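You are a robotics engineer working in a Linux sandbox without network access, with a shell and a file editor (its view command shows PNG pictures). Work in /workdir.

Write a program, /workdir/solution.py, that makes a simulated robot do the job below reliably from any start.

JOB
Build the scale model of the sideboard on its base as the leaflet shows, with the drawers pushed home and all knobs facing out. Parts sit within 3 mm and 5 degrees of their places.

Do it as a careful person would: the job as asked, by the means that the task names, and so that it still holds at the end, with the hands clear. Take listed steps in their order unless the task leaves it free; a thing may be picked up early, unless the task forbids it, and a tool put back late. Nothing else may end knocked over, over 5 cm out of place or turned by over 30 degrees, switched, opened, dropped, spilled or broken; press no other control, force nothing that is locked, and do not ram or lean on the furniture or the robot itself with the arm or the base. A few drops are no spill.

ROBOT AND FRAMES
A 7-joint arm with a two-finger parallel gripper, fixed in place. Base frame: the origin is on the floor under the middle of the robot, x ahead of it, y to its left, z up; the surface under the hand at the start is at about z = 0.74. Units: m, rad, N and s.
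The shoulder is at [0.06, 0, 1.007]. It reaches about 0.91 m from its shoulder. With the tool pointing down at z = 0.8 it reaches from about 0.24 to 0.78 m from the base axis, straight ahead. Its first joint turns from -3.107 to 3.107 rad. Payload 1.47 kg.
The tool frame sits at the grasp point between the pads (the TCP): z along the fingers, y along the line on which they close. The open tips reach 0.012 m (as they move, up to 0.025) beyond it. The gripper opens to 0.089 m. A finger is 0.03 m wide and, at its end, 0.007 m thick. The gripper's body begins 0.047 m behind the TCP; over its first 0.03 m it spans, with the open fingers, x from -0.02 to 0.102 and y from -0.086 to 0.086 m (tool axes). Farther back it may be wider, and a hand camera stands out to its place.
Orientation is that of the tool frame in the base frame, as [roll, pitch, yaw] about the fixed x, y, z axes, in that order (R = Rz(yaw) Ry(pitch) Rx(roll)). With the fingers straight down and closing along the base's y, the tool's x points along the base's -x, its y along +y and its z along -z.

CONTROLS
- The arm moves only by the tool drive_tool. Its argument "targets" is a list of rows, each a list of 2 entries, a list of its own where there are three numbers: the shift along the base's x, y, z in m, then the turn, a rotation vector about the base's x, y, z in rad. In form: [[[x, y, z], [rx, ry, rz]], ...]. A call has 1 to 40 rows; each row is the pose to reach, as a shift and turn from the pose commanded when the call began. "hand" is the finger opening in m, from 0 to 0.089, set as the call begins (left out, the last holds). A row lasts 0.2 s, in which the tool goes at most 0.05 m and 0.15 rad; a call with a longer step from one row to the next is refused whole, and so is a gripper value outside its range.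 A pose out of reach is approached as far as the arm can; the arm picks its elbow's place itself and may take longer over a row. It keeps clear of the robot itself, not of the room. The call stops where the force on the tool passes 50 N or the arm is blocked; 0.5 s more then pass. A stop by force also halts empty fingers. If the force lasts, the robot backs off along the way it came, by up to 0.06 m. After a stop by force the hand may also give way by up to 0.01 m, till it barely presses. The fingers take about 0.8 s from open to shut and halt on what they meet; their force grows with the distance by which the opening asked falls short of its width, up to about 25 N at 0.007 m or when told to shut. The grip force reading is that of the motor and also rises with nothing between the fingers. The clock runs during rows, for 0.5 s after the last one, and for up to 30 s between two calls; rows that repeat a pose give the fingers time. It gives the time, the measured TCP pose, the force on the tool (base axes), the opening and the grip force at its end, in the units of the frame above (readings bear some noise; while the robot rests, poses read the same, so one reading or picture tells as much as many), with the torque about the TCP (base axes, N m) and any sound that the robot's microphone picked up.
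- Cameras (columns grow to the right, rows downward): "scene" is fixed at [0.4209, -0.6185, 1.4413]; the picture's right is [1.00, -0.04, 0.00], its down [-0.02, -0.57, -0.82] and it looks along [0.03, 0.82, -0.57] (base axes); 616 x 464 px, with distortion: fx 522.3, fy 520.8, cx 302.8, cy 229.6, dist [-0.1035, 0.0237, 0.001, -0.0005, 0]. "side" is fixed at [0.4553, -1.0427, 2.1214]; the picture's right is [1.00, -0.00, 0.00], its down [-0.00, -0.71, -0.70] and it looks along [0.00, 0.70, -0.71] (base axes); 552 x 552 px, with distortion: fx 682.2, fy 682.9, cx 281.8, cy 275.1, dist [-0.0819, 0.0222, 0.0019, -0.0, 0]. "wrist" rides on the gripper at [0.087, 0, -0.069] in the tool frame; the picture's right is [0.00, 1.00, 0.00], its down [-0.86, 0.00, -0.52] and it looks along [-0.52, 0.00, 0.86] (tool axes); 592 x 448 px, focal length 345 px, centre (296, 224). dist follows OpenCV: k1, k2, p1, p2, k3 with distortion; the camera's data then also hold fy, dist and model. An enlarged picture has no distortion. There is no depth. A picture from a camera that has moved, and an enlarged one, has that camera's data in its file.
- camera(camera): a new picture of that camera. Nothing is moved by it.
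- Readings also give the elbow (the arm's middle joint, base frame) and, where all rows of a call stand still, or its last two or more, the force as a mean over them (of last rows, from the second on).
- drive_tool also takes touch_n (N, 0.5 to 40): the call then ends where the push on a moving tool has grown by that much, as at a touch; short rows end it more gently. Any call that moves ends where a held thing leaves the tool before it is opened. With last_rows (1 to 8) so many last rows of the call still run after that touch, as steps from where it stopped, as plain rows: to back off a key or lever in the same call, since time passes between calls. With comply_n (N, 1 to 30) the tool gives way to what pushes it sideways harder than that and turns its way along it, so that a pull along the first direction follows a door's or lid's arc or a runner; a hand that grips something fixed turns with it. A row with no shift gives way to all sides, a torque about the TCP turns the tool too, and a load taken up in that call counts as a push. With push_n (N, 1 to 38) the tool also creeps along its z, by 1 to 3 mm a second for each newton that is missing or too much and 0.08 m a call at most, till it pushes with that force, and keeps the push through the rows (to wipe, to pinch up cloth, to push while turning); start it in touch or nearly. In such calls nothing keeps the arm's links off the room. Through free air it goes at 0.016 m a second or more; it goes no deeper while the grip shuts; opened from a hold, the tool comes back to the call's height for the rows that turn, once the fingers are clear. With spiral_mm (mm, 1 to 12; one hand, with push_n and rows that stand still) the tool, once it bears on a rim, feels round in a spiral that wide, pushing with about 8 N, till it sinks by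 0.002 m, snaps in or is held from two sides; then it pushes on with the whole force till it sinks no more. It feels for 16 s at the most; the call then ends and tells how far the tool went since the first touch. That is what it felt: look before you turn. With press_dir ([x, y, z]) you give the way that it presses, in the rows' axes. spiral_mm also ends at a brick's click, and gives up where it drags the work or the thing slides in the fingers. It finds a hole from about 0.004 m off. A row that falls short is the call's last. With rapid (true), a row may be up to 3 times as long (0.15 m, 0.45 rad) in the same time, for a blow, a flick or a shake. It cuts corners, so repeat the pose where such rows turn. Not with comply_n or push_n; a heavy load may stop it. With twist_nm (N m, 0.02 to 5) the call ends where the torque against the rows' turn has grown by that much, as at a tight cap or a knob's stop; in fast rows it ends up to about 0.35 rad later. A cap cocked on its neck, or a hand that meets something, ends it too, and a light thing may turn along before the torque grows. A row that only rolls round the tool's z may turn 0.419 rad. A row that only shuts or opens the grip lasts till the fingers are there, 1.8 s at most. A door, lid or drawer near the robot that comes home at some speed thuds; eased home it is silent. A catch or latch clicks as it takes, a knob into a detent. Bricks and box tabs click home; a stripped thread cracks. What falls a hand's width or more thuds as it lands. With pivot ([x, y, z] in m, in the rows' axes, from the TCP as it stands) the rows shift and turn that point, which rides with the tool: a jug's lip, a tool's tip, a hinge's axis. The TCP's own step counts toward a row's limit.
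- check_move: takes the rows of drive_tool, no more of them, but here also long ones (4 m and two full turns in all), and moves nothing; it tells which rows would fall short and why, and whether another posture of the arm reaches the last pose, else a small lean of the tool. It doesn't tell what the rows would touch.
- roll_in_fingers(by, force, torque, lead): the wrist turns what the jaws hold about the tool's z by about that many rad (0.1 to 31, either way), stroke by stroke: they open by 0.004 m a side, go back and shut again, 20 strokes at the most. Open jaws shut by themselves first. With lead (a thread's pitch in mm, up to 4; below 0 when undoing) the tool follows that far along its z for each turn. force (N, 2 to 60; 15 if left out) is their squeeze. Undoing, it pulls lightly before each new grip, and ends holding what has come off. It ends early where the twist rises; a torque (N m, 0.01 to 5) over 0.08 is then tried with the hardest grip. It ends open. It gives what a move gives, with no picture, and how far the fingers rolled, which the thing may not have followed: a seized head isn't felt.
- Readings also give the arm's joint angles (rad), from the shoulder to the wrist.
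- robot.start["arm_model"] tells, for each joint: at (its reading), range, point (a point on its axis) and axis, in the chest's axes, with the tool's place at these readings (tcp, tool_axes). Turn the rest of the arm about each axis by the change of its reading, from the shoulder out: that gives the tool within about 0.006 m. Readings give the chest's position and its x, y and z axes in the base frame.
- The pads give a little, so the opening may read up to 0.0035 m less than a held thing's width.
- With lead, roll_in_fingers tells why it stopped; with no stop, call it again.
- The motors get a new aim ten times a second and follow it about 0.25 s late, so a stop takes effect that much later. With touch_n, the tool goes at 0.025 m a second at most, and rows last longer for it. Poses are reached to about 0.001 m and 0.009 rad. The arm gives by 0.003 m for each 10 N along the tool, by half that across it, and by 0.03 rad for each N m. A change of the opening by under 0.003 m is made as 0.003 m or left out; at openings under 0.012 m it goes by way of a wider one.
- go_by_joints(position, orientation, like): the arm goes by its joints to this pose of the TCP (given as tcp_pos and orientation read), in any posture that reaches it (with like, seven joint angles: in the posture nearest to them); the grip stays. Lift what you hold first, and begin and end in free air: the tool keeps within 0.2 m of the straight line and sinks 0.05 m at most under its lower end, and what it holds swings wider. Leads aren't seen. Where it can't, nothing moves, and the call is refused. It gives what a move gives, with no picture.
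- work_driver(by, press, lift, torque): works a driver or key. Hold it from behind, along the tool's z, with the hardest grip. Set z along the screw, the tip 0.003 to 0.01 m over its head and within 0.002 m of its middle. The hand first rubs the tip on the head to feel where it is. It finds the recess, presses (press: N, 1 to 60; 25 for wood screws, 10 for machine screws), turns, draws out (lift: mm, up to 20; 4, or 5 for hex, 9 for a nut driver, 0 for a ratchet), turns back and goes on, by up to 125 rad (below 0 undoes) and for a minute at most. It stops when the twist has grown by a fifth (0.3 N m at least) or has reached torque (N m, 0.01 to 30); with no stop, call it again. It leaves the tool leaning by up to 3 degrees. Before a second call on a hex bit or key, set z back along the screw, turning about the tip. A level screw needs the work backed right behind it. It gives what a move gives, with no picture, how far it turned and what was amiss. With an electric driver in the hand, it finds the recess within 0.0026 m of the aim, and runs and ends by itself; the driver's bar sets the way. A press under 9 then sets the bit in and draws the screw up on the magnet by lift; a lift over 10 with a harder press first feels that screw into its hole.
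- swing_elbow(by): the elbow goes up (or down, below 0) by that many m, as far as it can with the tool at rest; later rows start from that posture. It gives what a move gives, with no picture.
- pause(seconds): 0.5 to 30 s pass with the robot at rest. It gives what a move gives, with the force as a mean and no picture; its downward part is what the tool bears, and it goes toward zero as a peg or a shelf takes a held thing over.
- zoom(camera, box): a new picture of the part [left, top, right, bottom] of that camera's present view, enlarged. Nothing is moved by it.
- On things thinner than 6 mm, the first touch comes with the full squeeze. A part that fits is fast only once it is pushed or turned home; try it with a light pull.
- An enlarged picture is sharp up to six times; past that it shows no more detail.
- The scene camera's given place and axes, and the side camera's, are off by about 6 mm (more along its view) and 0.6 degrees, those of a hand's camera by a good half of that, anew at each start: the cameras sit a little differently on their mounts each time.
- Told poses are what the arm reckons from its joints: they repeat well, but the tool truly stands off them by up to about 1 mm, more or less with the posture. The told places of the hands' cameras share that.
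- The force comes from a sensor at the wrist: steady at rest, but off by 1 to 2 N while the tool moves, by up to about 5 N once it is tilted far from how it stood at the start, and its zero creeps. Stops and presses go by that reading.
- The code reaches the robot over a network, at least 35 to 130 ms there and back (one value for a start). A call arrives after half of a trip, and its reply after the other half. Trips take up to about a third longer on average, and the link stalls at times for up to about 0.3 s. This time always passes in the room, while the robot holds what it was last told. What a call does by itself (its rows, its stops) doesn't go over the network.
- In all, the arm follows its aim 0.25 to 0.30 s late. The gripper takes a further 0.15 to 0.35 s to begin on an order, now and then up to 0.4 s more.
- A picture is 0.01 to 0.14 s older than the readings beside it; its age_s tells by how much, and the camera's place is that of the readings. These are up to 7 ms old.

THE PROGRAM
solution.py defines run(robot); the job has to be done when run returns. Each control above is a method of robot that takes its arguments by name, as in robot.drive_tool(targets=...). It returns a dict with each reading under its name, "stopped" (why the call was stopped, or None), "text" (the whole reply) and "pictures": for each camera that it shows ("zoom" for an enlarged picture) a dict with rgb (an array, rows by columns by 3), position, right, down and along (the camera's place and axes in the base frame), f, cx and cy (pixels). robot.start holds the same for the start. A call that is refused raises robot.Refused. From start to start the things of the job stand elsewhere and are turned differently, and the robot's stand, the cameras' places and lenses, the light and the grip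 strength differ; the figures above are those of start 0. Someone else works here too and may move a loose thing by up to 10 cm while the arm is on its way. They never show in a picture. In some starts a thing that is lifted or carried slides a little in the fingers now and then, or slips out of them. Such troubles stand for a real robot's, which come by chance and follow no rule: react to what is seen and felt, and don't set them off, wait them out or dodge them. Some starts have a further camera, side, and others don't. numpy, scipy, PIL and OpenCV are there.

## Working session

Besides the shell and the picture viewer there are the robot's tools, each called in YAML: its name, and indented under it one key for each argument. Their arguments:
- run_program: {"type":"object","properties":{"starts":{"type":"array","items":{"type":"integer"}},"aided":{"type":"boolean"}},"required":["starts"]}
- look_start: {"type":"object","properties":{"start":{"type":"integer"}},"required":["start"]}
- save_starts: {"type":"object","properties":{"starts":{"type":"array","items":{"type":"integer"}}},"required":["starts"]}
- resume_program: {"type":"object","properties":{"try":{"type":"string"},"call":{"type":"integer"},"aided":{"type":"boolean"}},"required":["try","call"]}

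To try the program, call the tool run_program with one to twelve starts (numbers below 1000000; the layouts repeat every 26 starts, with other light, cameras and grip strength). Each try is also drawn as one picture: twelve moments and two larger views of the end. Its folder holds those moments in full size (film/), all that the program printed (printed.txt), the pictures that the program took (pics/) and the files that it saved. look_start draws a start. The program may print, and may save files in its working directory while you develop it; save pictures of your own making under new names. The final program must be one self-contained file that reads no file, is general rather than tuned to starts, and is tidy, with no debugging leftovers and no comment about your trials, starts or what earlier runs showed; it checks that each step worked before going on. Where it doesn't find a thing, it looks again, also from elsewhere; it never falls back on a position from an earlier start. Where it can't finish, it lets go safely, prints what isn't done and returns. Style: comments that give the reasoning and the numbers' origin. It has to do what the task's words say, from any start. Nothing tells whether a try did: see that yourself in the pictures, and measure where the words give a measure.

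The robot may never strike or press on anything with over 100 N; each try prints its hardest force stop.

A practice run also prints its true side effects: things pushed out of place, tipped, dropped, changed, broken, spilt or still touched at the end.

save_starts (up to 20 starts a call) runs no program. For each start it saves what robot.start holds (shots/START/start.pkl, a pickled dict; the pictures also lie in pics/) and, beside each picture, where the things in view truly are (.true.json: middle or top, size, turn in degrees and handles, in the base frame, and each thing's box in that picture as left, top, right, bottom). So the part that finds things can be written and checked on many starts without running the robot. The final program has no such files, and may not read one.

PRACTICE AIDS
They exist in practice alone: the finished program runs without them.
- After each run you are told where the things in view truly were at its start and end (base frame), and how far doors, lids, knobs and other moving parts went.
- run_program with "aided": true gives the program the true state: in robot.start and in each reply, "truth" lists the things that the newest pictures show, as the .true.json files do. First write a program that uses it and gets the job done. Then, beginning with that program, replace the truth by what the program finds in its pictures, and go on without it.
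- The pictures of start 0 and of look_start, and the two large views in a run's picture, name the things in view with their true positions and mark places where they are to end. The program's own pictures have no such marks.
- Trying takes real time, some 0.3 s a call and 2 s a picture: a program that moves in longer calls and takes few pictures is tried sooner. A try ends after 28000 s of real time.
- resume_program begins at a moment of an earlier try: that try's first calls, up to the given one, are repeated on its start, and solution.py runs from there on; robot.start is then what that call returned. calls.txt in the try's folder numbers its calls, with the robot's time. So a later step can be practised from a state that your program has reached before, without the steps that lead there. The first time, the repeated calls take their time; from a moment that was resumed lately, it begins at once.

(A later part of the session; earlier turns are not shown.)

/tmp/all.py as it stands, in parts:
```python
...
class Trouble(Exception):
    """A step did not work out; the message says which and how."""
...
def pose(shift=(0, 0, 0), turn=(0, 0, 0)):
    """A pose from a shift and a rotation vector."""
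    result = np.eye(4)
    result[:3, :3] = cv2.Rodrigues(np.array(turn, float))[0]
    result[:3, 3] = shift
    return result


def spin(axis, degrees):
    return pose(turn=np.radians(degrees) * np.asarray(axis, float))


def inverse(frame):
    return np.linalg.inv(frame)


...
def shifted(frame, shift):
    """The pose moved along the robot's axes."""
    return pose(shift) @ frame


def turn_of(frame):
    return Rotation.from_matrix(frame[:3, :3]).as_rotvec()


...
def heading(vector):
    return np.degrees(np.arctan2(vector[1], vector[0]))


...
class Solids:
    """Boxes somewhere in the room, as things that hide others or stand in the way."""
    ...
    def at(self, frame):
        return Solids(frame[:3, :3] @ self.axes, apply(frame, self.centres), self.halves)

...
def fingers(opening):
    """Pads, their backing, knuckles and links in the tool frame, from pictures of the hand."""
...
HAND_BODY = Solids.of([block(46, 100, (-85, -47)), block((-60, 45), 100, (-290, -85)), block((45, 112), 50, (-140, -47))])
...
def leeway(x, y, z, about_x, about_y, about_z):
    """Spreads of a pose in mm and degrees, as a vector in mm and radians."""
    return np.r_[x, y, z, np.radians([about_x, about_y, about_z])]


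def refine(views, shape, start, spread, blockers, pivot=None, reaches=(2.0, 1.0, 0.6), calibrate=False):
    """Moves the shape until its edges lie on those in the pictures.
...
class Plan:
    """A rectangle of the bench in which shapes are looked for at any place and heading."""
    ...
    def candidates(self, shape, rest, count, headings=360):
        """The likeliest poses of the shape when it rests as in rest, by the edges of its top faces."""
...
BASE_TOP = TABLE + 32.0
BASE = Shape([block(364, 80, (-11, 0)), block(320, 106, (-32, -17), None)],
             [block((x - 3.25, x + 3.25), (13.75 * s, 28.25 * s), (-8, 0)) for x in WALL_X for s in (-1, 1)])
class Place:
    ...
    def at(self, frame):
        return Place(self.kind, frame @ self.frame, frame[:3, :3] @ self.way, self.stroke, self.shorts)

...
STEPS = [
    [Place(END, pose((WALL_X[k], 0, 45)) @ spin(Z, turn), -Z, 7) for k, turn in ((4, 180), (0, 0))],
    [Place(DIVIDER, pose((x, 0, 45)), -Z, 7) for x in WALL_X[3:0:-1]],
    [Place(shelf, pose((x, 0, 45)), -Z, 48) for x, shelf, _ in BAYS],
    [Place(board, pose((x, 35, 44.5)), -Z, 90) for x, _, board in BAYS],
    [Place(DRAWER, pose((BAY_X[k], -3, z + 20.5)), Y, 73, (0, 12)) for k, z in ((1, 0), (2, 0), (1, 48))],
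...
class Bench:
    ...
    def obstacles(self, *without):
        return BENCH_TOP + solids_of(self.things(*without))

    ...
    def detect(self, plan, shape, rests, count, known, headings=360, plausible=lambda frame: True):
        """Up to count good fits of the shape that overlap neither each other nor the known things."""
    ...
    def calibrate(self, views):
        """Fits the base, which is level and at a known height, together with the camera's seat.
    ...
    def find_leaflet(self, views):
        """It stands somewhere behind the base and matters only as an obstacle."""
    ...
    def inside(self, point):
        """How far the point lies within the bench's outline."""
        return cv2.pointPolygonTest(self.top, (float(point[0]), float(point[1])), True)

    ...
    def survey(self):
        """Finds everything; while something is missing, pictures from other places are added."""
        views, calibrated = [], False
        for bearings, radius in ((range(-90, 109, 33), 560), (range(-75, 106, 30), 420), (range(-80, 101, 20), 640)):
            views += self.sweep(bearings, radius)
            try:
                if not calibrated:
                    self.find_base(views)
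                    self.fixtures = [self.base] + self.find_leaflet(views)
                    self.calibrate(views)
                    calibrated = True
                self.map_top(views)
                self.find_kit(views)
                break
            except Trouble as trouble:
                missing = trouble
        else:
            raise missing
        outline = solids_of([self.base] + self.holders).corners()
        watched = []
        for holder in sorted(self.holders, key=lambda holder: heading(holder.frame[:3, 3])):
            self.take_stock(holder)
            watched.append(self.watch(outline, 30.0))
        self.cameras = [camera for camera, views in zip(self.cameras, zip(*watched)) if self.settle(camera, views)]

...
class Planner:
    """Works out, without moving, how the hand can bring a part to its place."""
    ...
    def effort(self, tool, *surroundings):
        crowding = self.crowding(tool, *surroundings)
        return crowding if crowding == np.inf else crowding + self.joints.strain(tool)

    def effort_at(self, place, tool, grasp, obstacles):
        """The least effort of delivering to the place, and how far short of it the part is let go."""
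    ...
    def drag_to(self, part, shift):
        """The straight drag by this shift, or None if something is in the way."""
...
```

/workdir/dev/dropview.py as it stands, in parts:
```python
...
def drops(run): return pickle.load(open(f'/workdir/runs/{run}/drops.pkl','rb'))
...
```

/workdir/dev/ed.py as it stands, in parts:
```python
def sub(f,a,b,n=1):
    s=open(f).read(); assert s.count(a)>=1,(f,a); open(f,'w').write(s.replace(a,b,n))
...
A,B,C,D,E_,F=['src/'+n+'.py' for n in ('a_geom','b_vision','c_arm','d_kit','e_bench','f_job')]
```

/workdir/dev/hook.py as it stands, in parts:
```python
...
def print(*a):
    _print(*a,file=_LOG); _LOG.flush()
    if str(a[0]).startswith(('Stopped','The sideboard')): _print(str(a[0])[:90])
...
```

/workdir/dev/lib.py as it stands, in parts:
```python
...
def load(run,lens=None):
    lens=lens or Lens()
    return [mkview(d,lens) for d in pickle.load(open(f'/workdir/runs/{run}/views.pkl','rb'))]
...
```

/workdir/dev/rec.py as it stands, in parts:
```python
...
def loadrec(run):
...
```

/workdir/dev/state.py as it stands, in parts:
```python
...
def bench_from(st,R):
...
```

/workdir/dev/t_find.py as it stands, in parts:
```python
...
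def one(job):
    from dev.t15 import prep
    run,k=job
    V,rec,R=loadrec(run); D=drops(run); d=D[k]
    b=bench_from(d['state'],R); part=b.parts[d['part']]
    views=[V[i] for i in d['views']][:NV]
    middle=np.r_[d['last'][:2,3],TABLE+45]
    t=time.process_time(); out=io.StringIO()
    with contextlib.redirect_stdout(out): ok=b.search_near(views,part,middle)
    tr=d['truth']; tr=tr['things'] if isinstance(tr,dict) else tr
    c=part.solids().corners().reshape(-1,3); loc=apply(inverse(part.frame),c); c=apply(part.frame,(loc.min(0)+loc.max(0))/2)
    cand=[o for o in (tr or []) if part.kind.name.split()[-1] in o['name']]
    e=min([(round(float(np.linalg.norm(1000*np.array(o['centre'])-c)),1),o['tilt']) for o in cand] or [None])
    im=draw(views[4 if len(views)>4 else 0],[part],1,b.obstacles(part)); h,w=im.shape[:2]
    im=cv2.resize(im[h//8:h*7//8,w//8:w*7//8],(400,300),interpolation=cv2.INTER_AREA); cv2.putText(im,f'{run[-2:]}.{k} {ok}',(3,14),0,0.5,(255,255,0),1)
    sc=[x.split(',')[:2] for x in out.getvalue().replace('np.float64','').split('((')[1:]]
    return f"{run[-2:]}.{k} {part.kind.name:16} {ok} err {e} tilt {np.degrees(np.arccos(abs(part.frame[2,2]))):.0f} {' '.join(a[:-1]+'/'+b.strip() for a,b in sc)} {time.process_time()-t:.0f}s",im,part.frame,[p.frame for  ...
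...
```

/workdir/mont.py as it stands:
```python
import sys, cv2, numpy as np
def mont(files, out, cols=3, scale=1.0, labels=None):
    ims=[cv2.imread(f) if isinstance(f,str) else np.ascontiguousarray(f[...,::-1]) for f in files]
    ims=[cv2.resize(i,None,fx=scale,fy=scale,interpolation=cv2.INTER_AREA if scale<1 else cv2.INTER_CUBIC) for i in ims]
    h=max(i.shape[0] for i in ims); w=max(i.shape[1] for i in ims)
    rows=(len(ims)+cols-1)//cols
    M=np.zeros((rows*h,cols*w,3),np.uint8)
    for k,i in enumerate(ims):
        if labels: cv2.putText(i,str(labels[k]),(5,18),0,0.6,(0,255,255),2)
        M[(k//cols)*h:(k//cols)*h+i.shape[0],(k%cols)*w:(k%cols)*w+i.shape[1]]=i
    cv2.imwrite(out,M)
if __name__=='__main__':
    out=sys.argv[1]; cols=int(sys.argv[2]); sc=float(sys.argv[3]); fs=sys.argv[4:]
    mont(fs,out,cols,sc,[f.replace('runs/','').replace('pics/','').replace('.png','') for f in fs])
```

View /workdir/v/a.png

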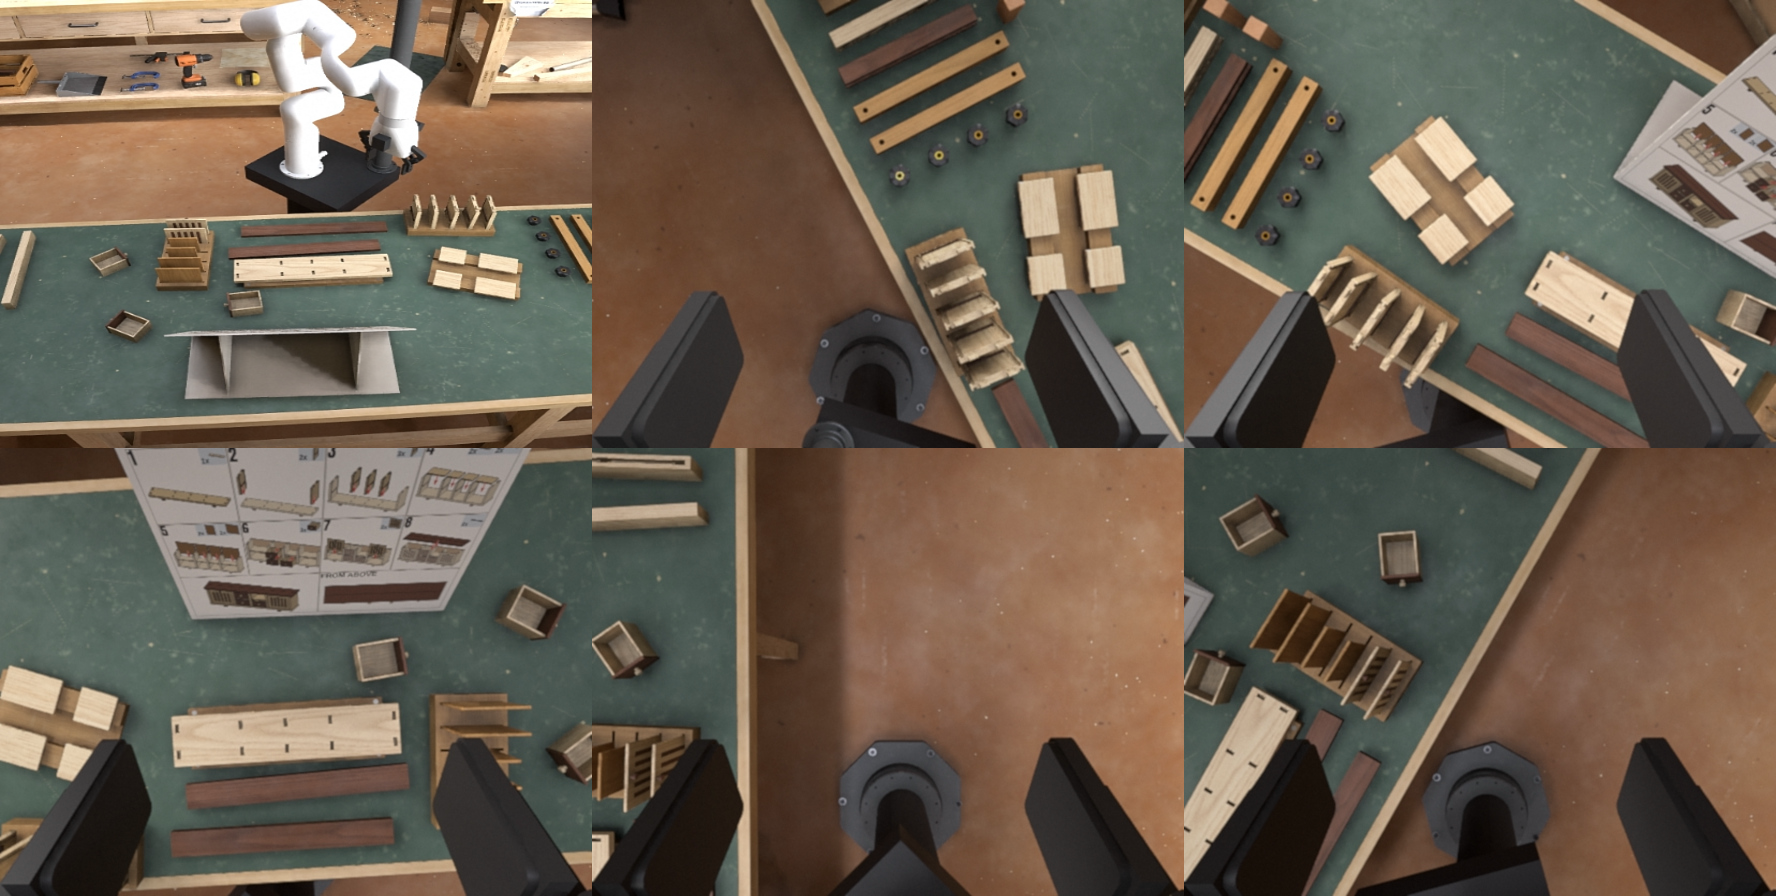

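```bash
cd /workdir; cat > dev/t_base.py <<'E'
from dev.rec import *
for run in sys.argv[1:]:
    V,rec,R=loadrec(run)
    n=sum(1 for d in R['views'][:3] if d['call']==0)
    views=[V[i] for i in range(n,n+7)]
    print(run,'lens',np.round(views[0].lens.offset[:3,3],1),np.degrees(turn_of(views[0].lens.offset)).round(2))
    views[0].lens.offset=np.eye(4)
    plan = Plan(views, np.eye(4), (-300, 850), (-850, 850))
    for g in plan.candidates(BASE,pose(BASE_TOP*Z),3,180):
        f=refine(views,BASE,g,leeway(6,6,0.7,0.3,0.3,4),Solids(),reaches=(6,3,2))
        fs=[refine([v],BASE,g,leeway(6,6,3,0.3,0.3,4),Solids(),reaches=(8,5,3,2)) for v in views]
        print('  ',g[:3,3].round(),round(f.score,2),round(f.shown),[(round(x.score,2),round(x.shown)) for x in fs if x.shown],round(sum(x.evidence for x in fs)))
        if f.shown>600:
            f=refine(views,BASE,g,leeway(6,6,0.7,0.3,0.3,4),Solids(),reaches=(8,6,4,3,2),calibrate=True); print('     cal',round(f.score,2),np.round(views[0].lens.offset[:3,3],1),np.degrees(turn_of(views[0].lens.offset)).round(2)); views[0].lens.offset=np.eye(4)
E
dev/py -m dev.t_base 032_start78 032_start79 032_start80 032_start81 032_start82 032_start83 | sed 's/np.float64//g'
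```

```text
032_start78 lens [0. 0. 0.] [0. 0. 0.]
   [416. 344. 772.] 0.63 519 [((0.86), 35), ((0.71), 130), ((1.0), 226), ((0.73), 92), ((0.61), 39)] 151
   [364. 396. 772.] 0.32 473 [((0.17), 58), ((0.32), 139), ((0.57), 191), ((0.22), 89)] -79
   [460. 300. 772.] 0.25 521 [((0.24), 30), ((0.24), 99), ((0.44), 210), ((0.24), 124), ((0.16), 51)] -120
032_start79 lens [-2.4  2.5 -6.7] [ 0.48  0.11 -0.36]
   [412. 412. 772.] 0.82 595 [((0.98), 97), ((0.99), 165), ((1.0), 188), ((0.9), 131), ((1.0), 13)] 250
   [432. 392. 772.] 0.23 626 [((0.17), 80), ((0.3), 164), ((0.3), 196), ((0.26), 131), ((0.32), 48)] -171
     cal 0.31 [ 1.9  1.6 -1.3] [-0.13 -0.18 -0.27]
   [464. 360. 772.] 0.32 656 [((0.17), 57), ((0.39), 168), ((0.51), 196), ((0.41), 167), ((0.32), 64)] -94
     cal 0.38 [ 1.5  0.8 -3.4] [ 0.06 -0.09 -0.2 ]
032_start80 lens [ 1.7 -0.7 -1.7] [ 0.43  0.05 -0.04]
   [444. 306. 772.] 0.72 513 [((0.52), 27), ((0.69), 93), ((1.0), 226), ((0.99), 122), ((0.92), 48)] 184
   [474. 276. 772.] 0.29 479 [((0.31), 84), ((0.4), 205), ((0.39), 126), ((0.29), 71)] -90
   [424. 326. 772.] 0.27 515 [((0.53), 29), ((0.3), 116), ((0.38), 226), ((0.3), 115), ((0.19), 44)] -112
032_start81 lens [2.2 0.7 1.2] [-0.06 -0.02 -0.29]
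   [488. -96. 772.] 0.84 376 [((0.88), 37), ((1.0), 172), ((0.92), 145), ((0.97), 22)] 152
   [488. -24. 772.] 0.45 395 [((0.65), 157), ((0.5), 174), ((0.11), 63)] -20
   [488.   6. 772.] 0.37 398 [((0.52), 146), ((0.4), 179), ((0.28), 75)] -52
032_start82 lens [-2.8 -0.1  3.8] [-0.13  0.18  0.04]
   [520. 236. 772.] 0.94 476 [((0.92), 34), ((0.99), 217), ((1.0), 123), ((0.89), 103)] 199
   [550. 206. 772.] 0.34 511 [((0.42), 37), ((0.42), 204), ((0.36), 150), ((0.35), 122)] -86
   [468. 288. 772.] 0.44 485 [((0.1), 12), ((0.3), 85), ((0.56), 205), ((0.5), 114), ((0.38), 69)] -43
032_start83 lens [-2.1 -4.7 -0.5] [0.17 0.15 0.27]
   [478.  -2. 772.] 0.71 404 [((0.81), 71), ((0.96), 179), ((0.95), 148)] 150
   [478. -34. 772.] 0.26 407 [((0.23), 64), ((0.35), 173), ((0.33), 164), ((0.51), 9)] -93
   [478.  70. 772.] 0.39 457 [((0.3), 108), ((0.55), 226), ((0.4), 116)] -46
```

```bash
cd /workdir; cat > /tmp/e.py <<'E'
from dev.ed import *
sub(E_,'''        plan = Plan(views, np.eye(4), (-300, 850), (-850, 850))
        found = self.detect(plan, BASE, [pose(BASE_TOP * Z)], 1, [], 180)
        if not found:
            raise Trouble("the base is not to be seen")
        frame = pose((*found[0].frame[:2, 3], BASE_TOP)) @ spin(Z, heading(found[0].frame[:3, 0]))
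''','''        def fits_from(guess):
            # Until the camera's seat is known the views disagree, so each is fitted by itself.
            return [refine([view], BASE, guess, leeway(6, 6, 3, 0.3, 0.3, 4), Solids(), reaches=(8, 5, 3, 2)) for view in views]

        guesses = Plan(views, np.eye(4), (-300, 850), (-850, 850)).candidates(BASE, pose(BASE_TOP * Z), 5, 180)
        fits = max(map(fits_from, guesses), key=lambda fits: sum(fit.evidence for fit in fits))
        best = max(fits, key=lambda fit: fit.evidence)
        if best.evidence < 25:
            raise Trouble("the base is not to be seen")
        frame = pose((*best.frame[:2, 3], BASE_TOP)) @ spin(Z, heading(best.frame[:3, 0]))
''')
sub(E_,'''                    self.calibrate(views)
                    calibrated = True
''','''                    self.calibrate(views)
                    self.fixtures = [self.base] + (self.find_leaflet(views) or self.fixtures[1:])
                    calibrated = True
''')
E
PYTHONPATH=. python3 /tmp/e.py; cat dev/ed.py; cat dev/t_case.py; cat dev/mapdrop.py; cat dev/lib.py; grep -n -E "fill call|Trying|pick call" runs/032_start82/log.txt | tail -12 | cut -c1-200
```

```text
def sub(f,a,b,n=1):
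    s=open(f).read(); assert s.count(a)>=1,(f,a); open(f,'w').write(s.replace(a,b,n))
def between(f,a,b,new):
    s=open(f).read(); i=s.index(a); j=s.index(b,i) if b else len(s); open(f,'w').write(s[:i]+new+s[j:])
A,B,C,D,E_,F=['src/'+n+'.py' for n in ('a_geom','b_vision','c_arm','d_kit','e_bench','f_job')]
# plan chain for the last state of recorded searches: RUN[:k]
from dev.t_plan2 import *
def go(a):
    run,k=a; R=pickle.load(open(f'runs/{run}/rec.pkl','rb')); d=drops(run)[k]; b=bench_from(d['state'],R); part=b.parts[d['part']]
    if d.get('found') is not None: part.frame=d['found']
    return f'{run}:{k} {part.kind.name} z{part.frame[2,3]:.0f} up {part.frame[2,:3].round(2)}: '+chain(b,part)
if __name__=='__main__':
    J=[(a.split(':')[0],int(k)) for a in sys.argv[1:] for k in (a.split(':')[1].split(',') if ':' in a else [-1])]
    with mp.Pool(2) as p:
        for o in p.imap(go,J,1): print(o,flush=True)
from dev.map import *
from dev.dropview import drops
ims=[]
for a in sys.argv[1:]:
    run,k=a.split(':'); R=pickle.load(open(f'runs/{run}/rec.pkl','rb')); d=drops(run)[int(k)]; b=bench_from(d['state'],R)
    loose=[p for p in b.parts if not p.seated and abs(p.frame[2,2])<0.95]
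    im,px=bmap(b,loose,0.6,a); ims.append(im[:520])
mont(ims,'v/a.png',2,1.0)
import sys,pickle,json,time,glob,os
sys.path.insert(0,'/workdir')
import numpy as np, cv2
from mont import mont
SRC=['a_geom','b_vision','c_arm']+[os.path.basename(f)[:-3] for f in sorted(glob.glob('/workdir/src/[d-z]_*.py'))]
exec(compile('\n\n'.join(open(f'/workdir/src/{n}.py').read() for n in SRC),'/tmp/all.py','exec'))
open('/tmp/all.py','w').write('\n\n'.join(open(f'/workdir/src/{n}.py').read() for n in SRC))
def mkview(d,lens,opening=89.):
    t=d['told']
    return View(dict(rgb=d['rgb'],f=d['f'],cx=d['c'][0],cy=d['c'][1],right=t[:3,0],down=t[:3,1],along=t[:3,2],position=t[:3,3]/1000),lens,d.get('opening',opening))
def load(run,lens=None):
    lens=lens or Lens()
    return [mkview(d,lens) for d in pickle.load(open(f'/workdir/runs/{run}/views.pkl','rb'))]
def truth(s):
    f=glob.glob(f'/workdir/shots/{s}/pics/*side.true.json')
    out={}
    for g in glob.glob(f'/workdir/shots/{s}/pics/*.true.json'):
        t=json.load(open(g))
        if len(t)>len(out): out=t
    return out
def draw(view,things,scale=2,blockers=None,cols=((255,0,0),(0,255,255),(255,255,0),(255,0,255))):
    img=cv2.resize(np.clip(view.image,0,255).astype(np.uint8),None,fx=scale,fy=scale,interpolation=cv2.INTER_CUBIC)
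    for k,t in enumerate(things):
        pts,n,w=view.edges(t.shape,t.frame,blockers or Solids())
        px=(view.pixels(apply(inverse(view.camera)@t.frame,pts))+0.5)*scale-0.5
        for p in px: cv2.circle(img,(int(round(p[0]*16)),int(round(p[1]*16))),12,cols[k%len(cols)],-1,cv2.LINE_AA,4)
    return img
def ps(F):
    e=Rotation.from_matrix(F[:3,:3]).as_euler('xyz',degrees=True)
    return '(%.1f %.1f %.1f | %.1f %.1f %.1f)'%(*F[:3,3],*e)
406:fill call 472 t=718 cpu=88: ===== door lens (-2.8 -0.1 3.8 | -0.1 0.2 0.0)
408:pick call 474 t=723 cpu=88: door at (645.3 -48.5 792.8 | 0.4 -0.1 -41.5) tilt 0 cost 0.00 w 4 d 16 tool [ -6. 606. 846. -35.   0.  -0.]
427:fill call 494 t=749 cpu=91: ===== top plank lens (-2.8 -0.1 3.8 | -0.1 0.2 0.0)
429:pick call 498 t=755 cpu=91: top plank at (508.3 -44.5 745.4 | 0.1 0.1 -45.2) tilt 0 cost 0.00 w 42 d 9 tool [ -6. 451. 766. -40.   0.   0.]
457:fill call 527 t=787 cpu=94: ===== top plank lens (-2.8 -0.1 3.8 | -0.1 0.2 0.0)
459:pick call 531 t=794 cpu=95: top plank at (421.6 163.2 745.3 | 0.1 0.2 -40.2) tilt 0 cost 1.90 w 42 d 4 tool [ 25. 395. 774. -65.  17.   8.]
462:Trying again: the part slipped out of the fingers.
468:Trying again: no top plank can be taken so that it goes in its place.
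473:Trying again: no top plank can be taken so that it goes in its place.
478:fill call 593 t=952 cpu=234: ===== top plank lens (-2.8 -0.1 3.8 | -0.1 0.2 0.0)
479:Trying again: no top plank can be taken so that it goes in its place.
485:Trying again: no top plank can be taken so that it goes in its place.
```

```bash
cd /workdir; cat dev/map.py dev/t_plan2.py; dev/py -m dev.mapdrop 032_start82:0 032_start80:2
```

```text
from dev.state import *
def bmap(b,extra=(),scale=0.45,title=''):
    W,H=int(1500*scale),int(1100*scale); im=np.zeros((H,W,3),np.uint8); inv=inverse(b.base.frame)
    def px(p):
        q=apply(inv,np.c_[np.atleast_2d(p)[:,:2],np.zeros(len(np.atleast_2d(p)))]); return np.c_[(q[:,0]+750)*scale,(400-q[:,1])*scale].astype(np.int32)
    for p in px(b.green): cv2.circle(im,p.tolist(),2,(0,90,0),-1)
    for ts,col in ((b.things(),(200,200,200)),(extra,(255,80,80))):
        for t in ts:
            for c in t.solids().corners(): cv2.polylines(im,[cv2.convexHull(px(c))],True,col,1)
    sh=px(b.arm.joints.shoulder)[0].tolist()
    for r in (10,300,725): cv2.circle(im,sh,int(r*scale),(255,255,0),1)
    cv2.putText(im,title,(3,14),0,0.5,(255,255,0),1)
    return im,px
if __name__=='__main__':
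    ims=[]
    for run in sys.argv[1:]:
        R=pickle.load(open(f'runs/{run}/rec.pkl','rb')); b=bench_from(R['states'][0],R)
        im,px=bmap(b,title=run)
        for s in itertools.islice(b.bare_spots(65),8): cv2.circle(im,px(s)[0].tolist(),int(65*0.45),(0,255,255),1)
        ims.append(im)
    mont(ims,'v/a.png',3,0.85)
from dev.state import *
from dev.dropview import drops
import multiprocessing as mp
def chain(b,part):
    pl=Planner(b.arm.joints,b); out=[]
    place=next(q for q in (p.at(b.base.frame) for st in STEPS for p in st if p.kind is part.kind) if not any(o.seated and distance(o.frame,q.frame)<3 for o in b.parts))
    for it in range(8):
        t=time.process_time(); s=pl.next_step([part],place); dt=time.process_time()-t
        if s is None: out.append(f'NONE {dt:.0f}s'); break
        if isinstance(s,Drag): out.append(f'drag {distance(s.end,part.frame):.0f}/{angle_between(s.end,part.frame):.0f} {dt:.0f}s'); part.frame=s.end; part.frame=toppled(part); continue
        lean=lambda f:np.degrees(np.arccos(-(f@s.grasp.tool)[2,2]))
        txt=('FLIP ' if s.raising.flat else 'SCOOP ') if s.raising else ''
        txt+=f'd{s.grasp.depth:.0f} c{s.grasp.cost:.1f} {lean(s.raising.frame if s.raising else part.frame):.0f}>{lean(s.goal):.0f} {dt:.0f}s'
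        if s.place is place: out.append('place '+txt); break
        out.append(('stage ' if abs(s.goal[2,2])>0.9 else 'turned ' if s.place.holder else 'lying ')+txt); part.frame=s.goal
    return ' | '.join(out)
def setup(job):
    (run,k),res=job
    R=pickle.load(open(f'runs/{run}/rec.pkl','rb')); D=drops(run); d=D[k]; b=bench_from(d['state'],R); part=b.parts[d['part']]
    if res is not None:
        first=bench_from(D[0]['state'],R)
        for p,q in zip(b.parts,first.parts): p.frame=q.frame
        part.frame=res[2]
        for place in [p for st in STEPS for p in st]:
            if place.kind is part.kind: break
            p=next(p for p in b.parts if p.kind is place.kind and not p.seated); p.frame,p.seated=place.at(b.base.frame).frame,True
    return b,part
def one(job):
    (run,k),res=job; b,part=setup(job)
    return f"{run[-2:]}.{k} {part.kind.name} tilt {np.degrees(np.arccos(abs(part.frame[2,2]))):.0f}: "+chain(b,part)
def jobs(): return pickle.load(open('dev/found.pkl','rb'))+[(('017_start10',3),None)]
if __name__=='__main__':
    with mp.Pool(2) as p:
        for o in p.imap(one,jobs(),1):
            if 'c0.0' not in o or '|' in o: print(o)
```

View /workdir/v/a.png

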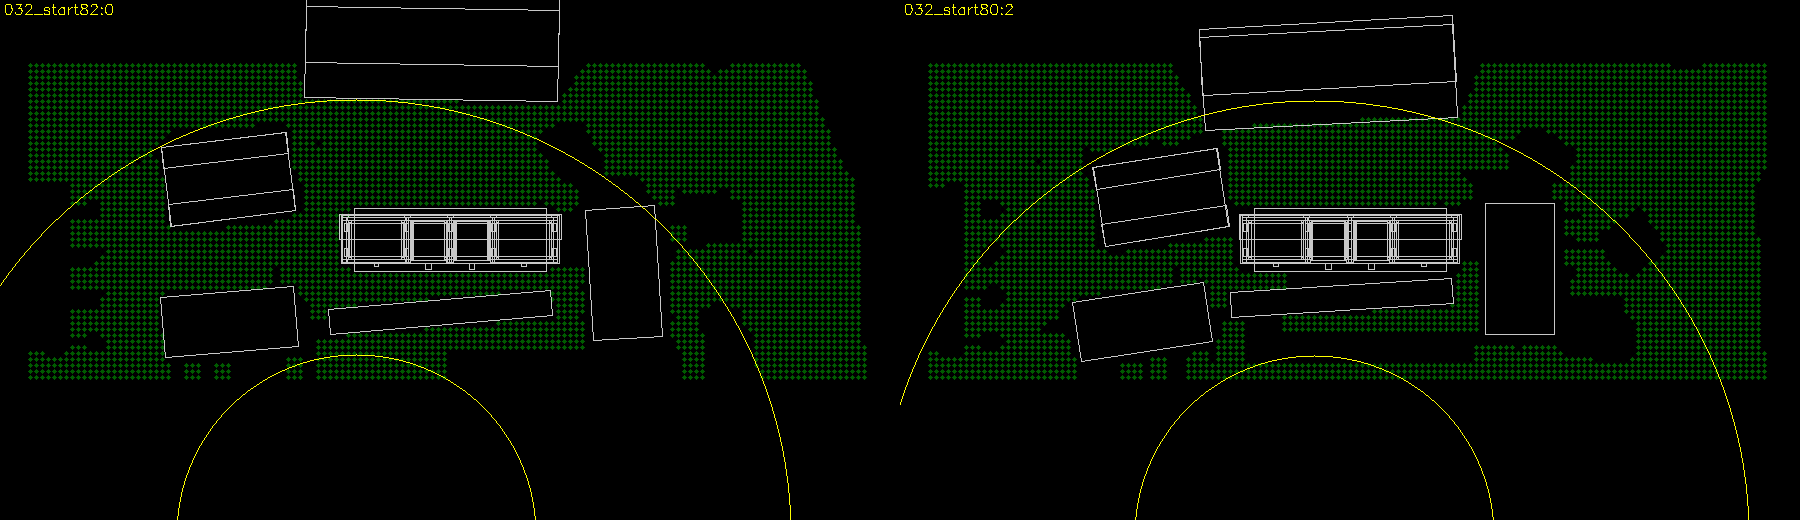

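```bash
cd /workdir; cat > dev/t_plank.py <<'E'
from dev.t_plan2 import *
for a in sys.argv[1:]:
    run,k=a.split(':'); R=pickle.load(open(f'runs/{run}/rec.pkl','rb')); d=drops(run)[int(k)]; b=bench_from(d['state'],R); part=b.parts[d['part']]
    if d.get('found') is not None: part.frame=d['found']
    P=Planner(b.arm.joints,b); place=STEPS[-1][1].at(b.base.frame); obs=b.obstacles(part)
    print(a,ps(inverse(b.base.frame)@part.frame))
    for dy in (0,-20,-35,-55,-75):
        fr=shifted(part.frame,dy*b.base.frame[:3,1]); rows=[]
        for g in part.kind.grasps:
            t=fr@g.tool; body=HAND_BODY+fingers(g.opening)
            e=P.effort(t,(g.width,g.opening),obs)
            if e<np.inf: rows.append((round(g.cost,1),g.depth,round(e,1),[tuple(np.round(P.effort_at(place,place.frame@u@g.closed,g,obs),1)) for u in part.kind.alike]))
        dr=P.drag_to(part,dy*b.base.frame[:3,1]) if dy else None
        print(' dy',dy,'inside %.0f'%b.inside(fr[:3,3]),'drag',dr is not None,str(rows[:5]).replace('np.float64',''))
E
dev/py -m dev.t_plank 032_start82:0 032_start80:2
```

```text
032_start82:0 (-0.6 -101.3 -26.2 | 179.7 -0.0 1.1)
 dy 0 inside 129 drag False []
 dy -20 inside 109 drag True []
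 dy -35 inside 94 drag True []
 dy -55 inside 74 drag True []
 dy -75 inside 54 drag True []
032_start80:2 (-13.9 -96.5 -26.2 | -0.3 0.1 3.7)
 dy 0 inside 133 drag False []
 dy -20 inside 113 drag False [(2.2, (9.0), (1.0), [((inf), (7.5)), ((inf), (7.5))]), (3.0, (9.0), (1.2), [((inf), (7.5)), ((inf), (7.5))]), (3.2, (4.0), (1.0), [((0.6), (5.0)), ((0.7), (5.0))]), (4.0, (4.0), (1.1), [((0.8), (5.0)), ((0.9), (5.0))])]
 dy -35 inside 98 drag False [(0.0, (9.0), (0.3), [((inf), (7.5)), ((inf), (7.5))]), (0.0, (9.0), (0.3), [((inf), (7.5)), ((inf), (7.5))]), (0.4, (9.0), (0.2), [((inf), (7.5)), ((inf), (7.5))]), (0.4, (9.0), (0.3), [((inf), (7.5)), ((inf), (7.5))]), (0.4, (9.0), (0.3), [((inf), (7.5)), ((inf), (7.5))])]
 dy -55 inside 78 drag False [(0.0, (9.0), (0.3), [((inf), (7.5)), ((inf), (7.5))]), (0.0, (9.0), (0.3), [((inf), (7.5)), ((inf), (7.5))]), (0.4, (9.0), (0.2), [((inf), (7.5)), ((inf), (7.5))]), (0.4, (9.0), (0.3), [((inf), (7.5)), ((inf), (7.5))]), (0.4, (9.0), (0.3), [((inf), (7.5)), ((inf), (7.5))])]
 dy -75 inside 58 drag False [(0.0, (9.0), (0.3), [((inf), (7.5)), ((inf), (7.5))]), (0.0, (9.0), (0.3), [((inf), (7.5)), ((inf), (7.5))]), (0.4, (9.0), (0.2), [((inf), (7.5)), ((inf), (7.5))]), (0.4, (9.0), (0.3), [((inf), (7.5)), ((inf), (7.5))]), (0.4, (9.0), (0.3), [((inf), (7.5)), ((inf), (7.5))])]
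```

```bash
cd /workdir; sed -n 457,468p runs/032_start82/log.txt | cut -c1-260; dev/py -m dev.rec 032_start82 235 236 238 239 240 242
```

```text
fill call 527 t=787 cpu=94: ===== top plank lens (-2.8 -0.1 3.8 | -0.1 0.2 0.0)
    #314 come_over locate PLANK pics [233, 234] score 1.00 shown 84 d=(0.9 -0.3 -0.1 | -0.1 0.3 0.0)
pick call 531 t=794 cpu=95: top plank at (421.6 163.2 745.3 | 0.1 0.2 -40.2) tilt 0 cost 1.90 w 42 d 4 tool [ 25. 395. 774. -65.  17.   8.]
put call 535 t=800 cpu=95: (0.0 -21.0 95.5 | -0.0 -0.0 180.0) w=41.6 q=[ 0.4  0.2 -0.1  2.4  0.4  0.8  0.7]
      call 536 t=807 drive_tool stopped: stopped in row 33: the held thing left the tool; the commanded pose is now the measured one F=[0.2, -0.7, -0.2] w=29.2
Trying again: the part slipped out of the fingers.
      call 538 t=809 text: heard: thud
find_again call 538 t=809 cpu=95: top plank at (421.6 163.2 745.3 | 0.1 0.2 -40.2) spot [502. 222. 900.]
    #315 recognise refine PLANK pics [242, 243, 244] score 0.12 shown 497 d=(0.1 -0.4 -0.0 | 0.1 -0.1 0.2)
  recognised [(0.12, 498, [421.0, 163.0, 745.0]), (0.98, 937, [446.0, 166.0, 746.0]), (0.98, 937, [446.0, 166.0, 746.0]), (0.98, 937, [446.0, 166.0, 746.0])]
  search_near pics [235, 236, 237, 238, 239, 240, 241, 242, 243, 244] True (446.4 165.7 745.7 | 166.7 -67.2 -0.2) cpu=137
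Trying again: no top plank can be taken so that it goes in its place.
```

View /workdir/v/a.png

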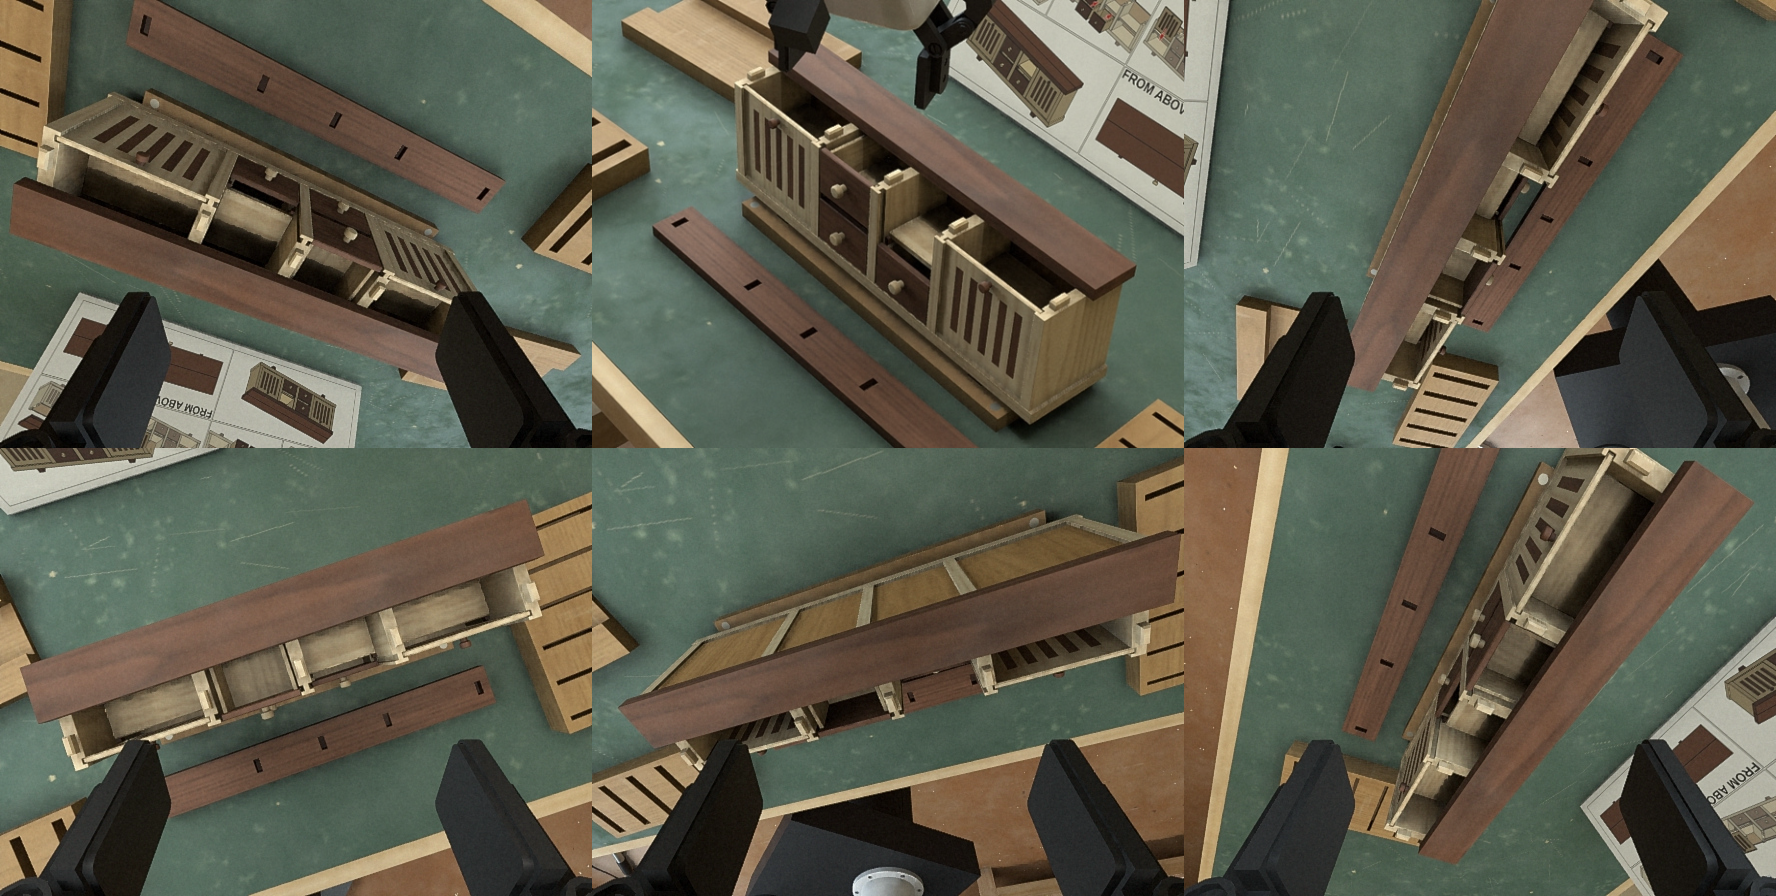

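```bash
cd /workdir; cat src/a_geom.py | sed -n 1,262p
```

```text
"""Builds the scale model of the sideboard as its leaflet shows.

Every part is known as a set of boxes. A part is located by laying the edges of those boxes
over the edges in the hand camera's pictures: where it lies, again just before the fingers
close, in the hand over its place, and once more when it has been let go. The same boxes keep
the hand clear of everything on the bench. Parts go in by touch, and the depth that they reach
tells whether they are seated.

Lengths are in mm and poses are 4 x 4 matrices; metres appear only in the calls to the robot.
The model's frame stands on the middle of its base: x to the right as seen from the front,
y to the back, z up. The front is the side that faces the robot, as the leaflet does.
"""
import contextlib
import functools
import itertools

import cv2
import numpy as np
from scipy.spatial import cKDTree
from scipy.spatial.transform import Rotation

TABLE = 740.0
X, Y, Z = np.eye(3)


class Trouble(Exception):
    """A step did not work out; the message says which and how."""


# ---------------------------------------------------------------------------- poses

def pose(shift=(0, 0, 0), turn=(0, 0, 0)):
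    """A pose from a shift and a rotation vector."""
    result = np.eye(4)
    result[:3, :3] = cv2.Rodrigues(np.array(turn, float))[0]
    result[:3, 3] = shift
    return result


def spin(axis, degrees):
    return pose(turn=np.radians(degrees) * np.asarray(axis, float))


def inverse(frame):
    return np.linalg.inv(frame)


def apply(frame, points):
    return np.asarray(points, float) @ frame[:3, :3].T + frame[:3, 3]


def shifted(frame, shift):
    """The pose moved along the robot's axes."""
    return pose(shift) @ frame


def turn_of(frame):
    return Rotation.from_matrix(frame[:3, :3]).as_rotvec()


def angle_between(first, second):
    return np.degrees(np.linalg.norm(turn_of(first @ inverse(second))))


def distance(first, second):
    return np.linalg.norm(first[:3, 3] - second[:3, 3])


def turned(frame, point, axis, degrees):
    """The pose turned about an axis through a point."""
    return pose(point) @ spin(axis, degrees) @ pose(-point) @ frame


def line(start, goal, step):
    """Poses along a straight line, up to step apart and within the 0.15 rad that a row may turn."""
    turn = turn_of(goal @ inverse(start))
    count = int(np.ceil(max(distance(goal, start) / step, np.linalg.norm(turn) / 0.14, 1)))
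    return [pose(start[:3, 3] + share * (goal - start)[:3, 3], share * turn) @ pose(turn=turn_of(start))
            for share in np.arange(1, count + 1) / count]


def heading(vector):
    return np.degrees(np.arctan2(vector[1], vector[0]))


def wrapped(degrees):
    return (degrees + 180.0) % 360.0 - 180.0


# ---------------------------------------------------------------------------- shapes

def block(x, y, z, chamfer=0.2, upright_chamfer=None):
    """A box; each extent is a width about zero or a pair of limits.

    Edges that are not chamfered are rounded by about 0.2 mm. A chamfer of None marks a box
    that only stands in for a round thing and has no edges to look for.
    """
    limits = np.array([sorted(e) if np.ndim(e) else (-e / 2, e / 2) for e in (x, y, z)], float)
    return limits[:, 0], limits[:, 1], chamfer, chamfer if upright_chamfer is None else upright_chamfer


class Solids:
    """Boxes somewhere in the room, as things that hide others or stand in the way."""

    def __init__(self, axes=(), centres=(), halves=()):
        self.axes = np.reshape(axes, (-1, 3, 3))
        self.centres = np.reshape(centres, (-1, 3))
        self.halves = np.reshape(halves, (-1, 3))

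    @classmethod
    def of(cls, blocks):
        low, high = (np.array([b[k] for b in blocks]) for k in (0, 1))
        return cls([np.eye(3)] * len(low), (low + high) / 2, (high - low) / 2)

    def __add__(self, other):
        return Solids(np.r_[self.axes, other.axes], np.r_[self.centres, other.centres],
                      np.r_[self.halves, other.halves])

    def at(self, frame):
        return Solids(frame[:3, :3] @ self.axes, apply(frame, self.centres), self.halves)

    def grown(self, margin):
        return Solids(self.axes, self.centres, self.halves + margin)

    def corners(self):
        signs = np.array(list(itertools.product((-1, 1), repeat=3)))
        return self.centres[:, None] + np.einsum("mij,mkj->mki", self.axes, self.halves[:, None] * signs)

    def span(self, direction):
        """The least and the greatest coordinate along a direction."""
        along = self.corners() @ direction
        return along.min(), along.max()

    def local(self, points):
        """The points in the frame of each box, by box and point."""
        return (points[None] - self.centres[:, None]) @ self.axes

    def contain(self, points):
        return (np.abs(self.local(points)) <= self.halves[:, None]).all(2).any(0)

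    def hide(self, points, eyes):
        """For each point, whether a box cuts the line from it to the eye."""
        start = self.local(points)
        way = self.local(np.atleast_2d(eyes)) - start
        way[np.abs(way) < 1e-9] = 1e-9
        first, second = ((s * self.halves[:, None] - start) / way for s in (-1, 1))
        enter, leave = np.minimum(first, second).max(2), np.maximum(first, second).min(2)
        return ((enter < leave) & (leave > 0) & (enter < 1)).any(0)

    def gap(self, other, enough=60.0):
        """The least gap between the two sets, from their separating axes; below 0 they overlap."""
        between = other.centres[None] - self.centres[:, None]
        radii = np.linalg.norm(self.halves, axis=1)[:, None] + np.linalg.norm(other.halves, axis=1)
        i, j = np.nonzero(np.linalg.norm(between, axis=2) - radii < enough)
        if not len(i):
            return enough
        mine, theirs = self.axes[i].transpose(0, 2, 1), other.axes[j].transpose(0, 2, 1)
        crossed = np.cross(mine[:, :, None], theirs[:, None]).reshape(-1, 9, 3)
        length = np.linalg.norm(crossed, axis=2, keepdims=True)
        crossed = np.where(length > 1e-3, crossed / np.maximum(length, 1e-3), mine[:, :1])
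        axes = np.concatenate([mine, theirs, crossed], axis=1)
        apart = (np.abs(axes @ between[i, j, :, None]) - np.abs(axes @ self.axes[i]) @ self.halves[i, :, None]
                 - np.abs(axes @ other.axes[j]) @ other.halves[j, :, None])
        return min(enough, apart.max(1).min())


class Shape:
    """A rigid thing made of boxes, with points spread along its outer edges.

    Holes are sunk into it and marks are painted on it; both only add edges.
    """

    def __init__(self, blocks, holes=(), marks=(), spacing=3.0):
        self.solids = Solids.of(blocks)
        filled, hollow = Solids.of([*blocks, *marks]), Solids.of(holes)
        quadrants = np.array(list(itertools.product((-1, 1), repeat=2)))
        found = {}
        for low, high, *chamfers in [*blocks, *holes, *marks]:
            for axis in range(3 if chamfers[0] is not None else 0):
                across = np.delete(np.eye(3), axis, axis=0)
                length, chamfer = high[axis] - low[axis], chamfers[axis == 2]
                count = max(2, round(length / spacing))
                for quadrant in quadrants if length > 0.5 else ():
                    points = np.tile(np.where(quadrant @ across > 0, high, low), (count, 1))
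                    points[:, axis] = low[axis] + chamfer + (length - 2 * chamfer) * (np.arange(count) + 0.5) / count
                    # An outer edge has wood in just one of the four quadrants round it.
                    probes = points + 0.1 * (quadrants @ across)[:, None]
                    wood = np.array([filled.contain(p) & ~hollow.contain(p) for p in probes])
                    for k in np.flatnonzero(wood.sum(0) == 1):
                        normals = -quadrants[wood[:, k].argmax()][:, None] * across
                        found[tuple(points[k].round(1))] = (points[k], np.eye(3)[axis], normals, chamfer, length)
        self.points, self.tangents, self.normals, self.chamfers, lengths = map(np.array, zip(*found.values()))
        # Short edges fix what long ones leave free, so they must not be outvoted.
        self.weights = np.minimum(1.0, np.sqrt(12.0 / lengths))

    @classmethod
    def joined(cls, members):
        """Several shapes, each with its pose, to be fitted as one."""
        whole = cls.__new__(cls)
        whole.solids = sum((shape.solids.at(frame) for shape, frame in members), Solids())
        whole.points = np.concatenate([apply(frame, shape.points) for shape, frame in members])
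        whole.tangents = np.concatenate([shape.tangents @ frame[:3, :3].T for shape, frame in members])
        whole.normals = np.concatenate([shape.normals @ frame[:3, :3].T for shape, frame in members])
        whole.chamfers = np.concatenate([shape.chamfers for shape, _ in members])
        whole.weights = np.concatenate([shape.weights for shape, _ in members])
        return whole


class Thing:
    """A shape at a pose in the robot's frame."""

    def __init__(self, shape, frame):
        self.shape, self.frame = shape, frame

    def solids(self):
        return self.shape.solids.at(self.frame)


def solids_of(things):
    return sum((thing.solids() for thing in things), Solids())


# ---------------------------------------------------------------------------- the hand

WIDEST = 89.0
# The camera's nominal mount in the tool frame: columns are its right, down and along.
MOUNT = pose((86.7, 0, -69.3), (0, -np.arcsin(0.517), 0)) @ spin(Z, 90)


def tip_reach(opening):
    """How far the tips lie beyond the TCP: the fingers swing on 55 mm links (fitted by touch)."""
    return np.sqrt(55.0 ** 2 - (opening / 2 - 10) ** 2) - 30.0


def fingers(opening):
    """Pads, their backing, knuckles and links in the tool frame, from pictures of the hand."""
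    tip, blocks = tip_reach(opening), []
    for side in (-1, 1):
        for width, thickness, near, far in ((30, 7, 0, 38), (17, 13, 7, 50), (26, 20, 36, 55), (24, 36, 46, 60),
                                            (24, min(50, 86.5 - opening / 2), 58, 110)):
            blocks.append(block(width, (side * opening / 2, side * (opening / 2 + thickness)), (tip - far, tip - near)))
    return Solids.of(blocks)


# Palm, gripper with wrist, and the camera on its bracket.
HAND_BODY = Solids.of([block(46, 100, (-85, -47)), block((-60, 45), 100, (-290, -85)), block((45, 112), 50, (-140, -47))])


def hand(opening):
    return fingers(opening) + HAND_BODY


def touching(tool, way, solids):
    """The tool, moved along the way to where its shut fingers, coming from afar, first touch the solids."""
    tool, tips = shifted(tool, -150 * way), fingers(0.0)
    for _ in range(80):
        gap = tips.at(tool).gap(solids)
        if gap < 0.02:
            break
        tool = shifted(tool, gap * way)
    return tool
```

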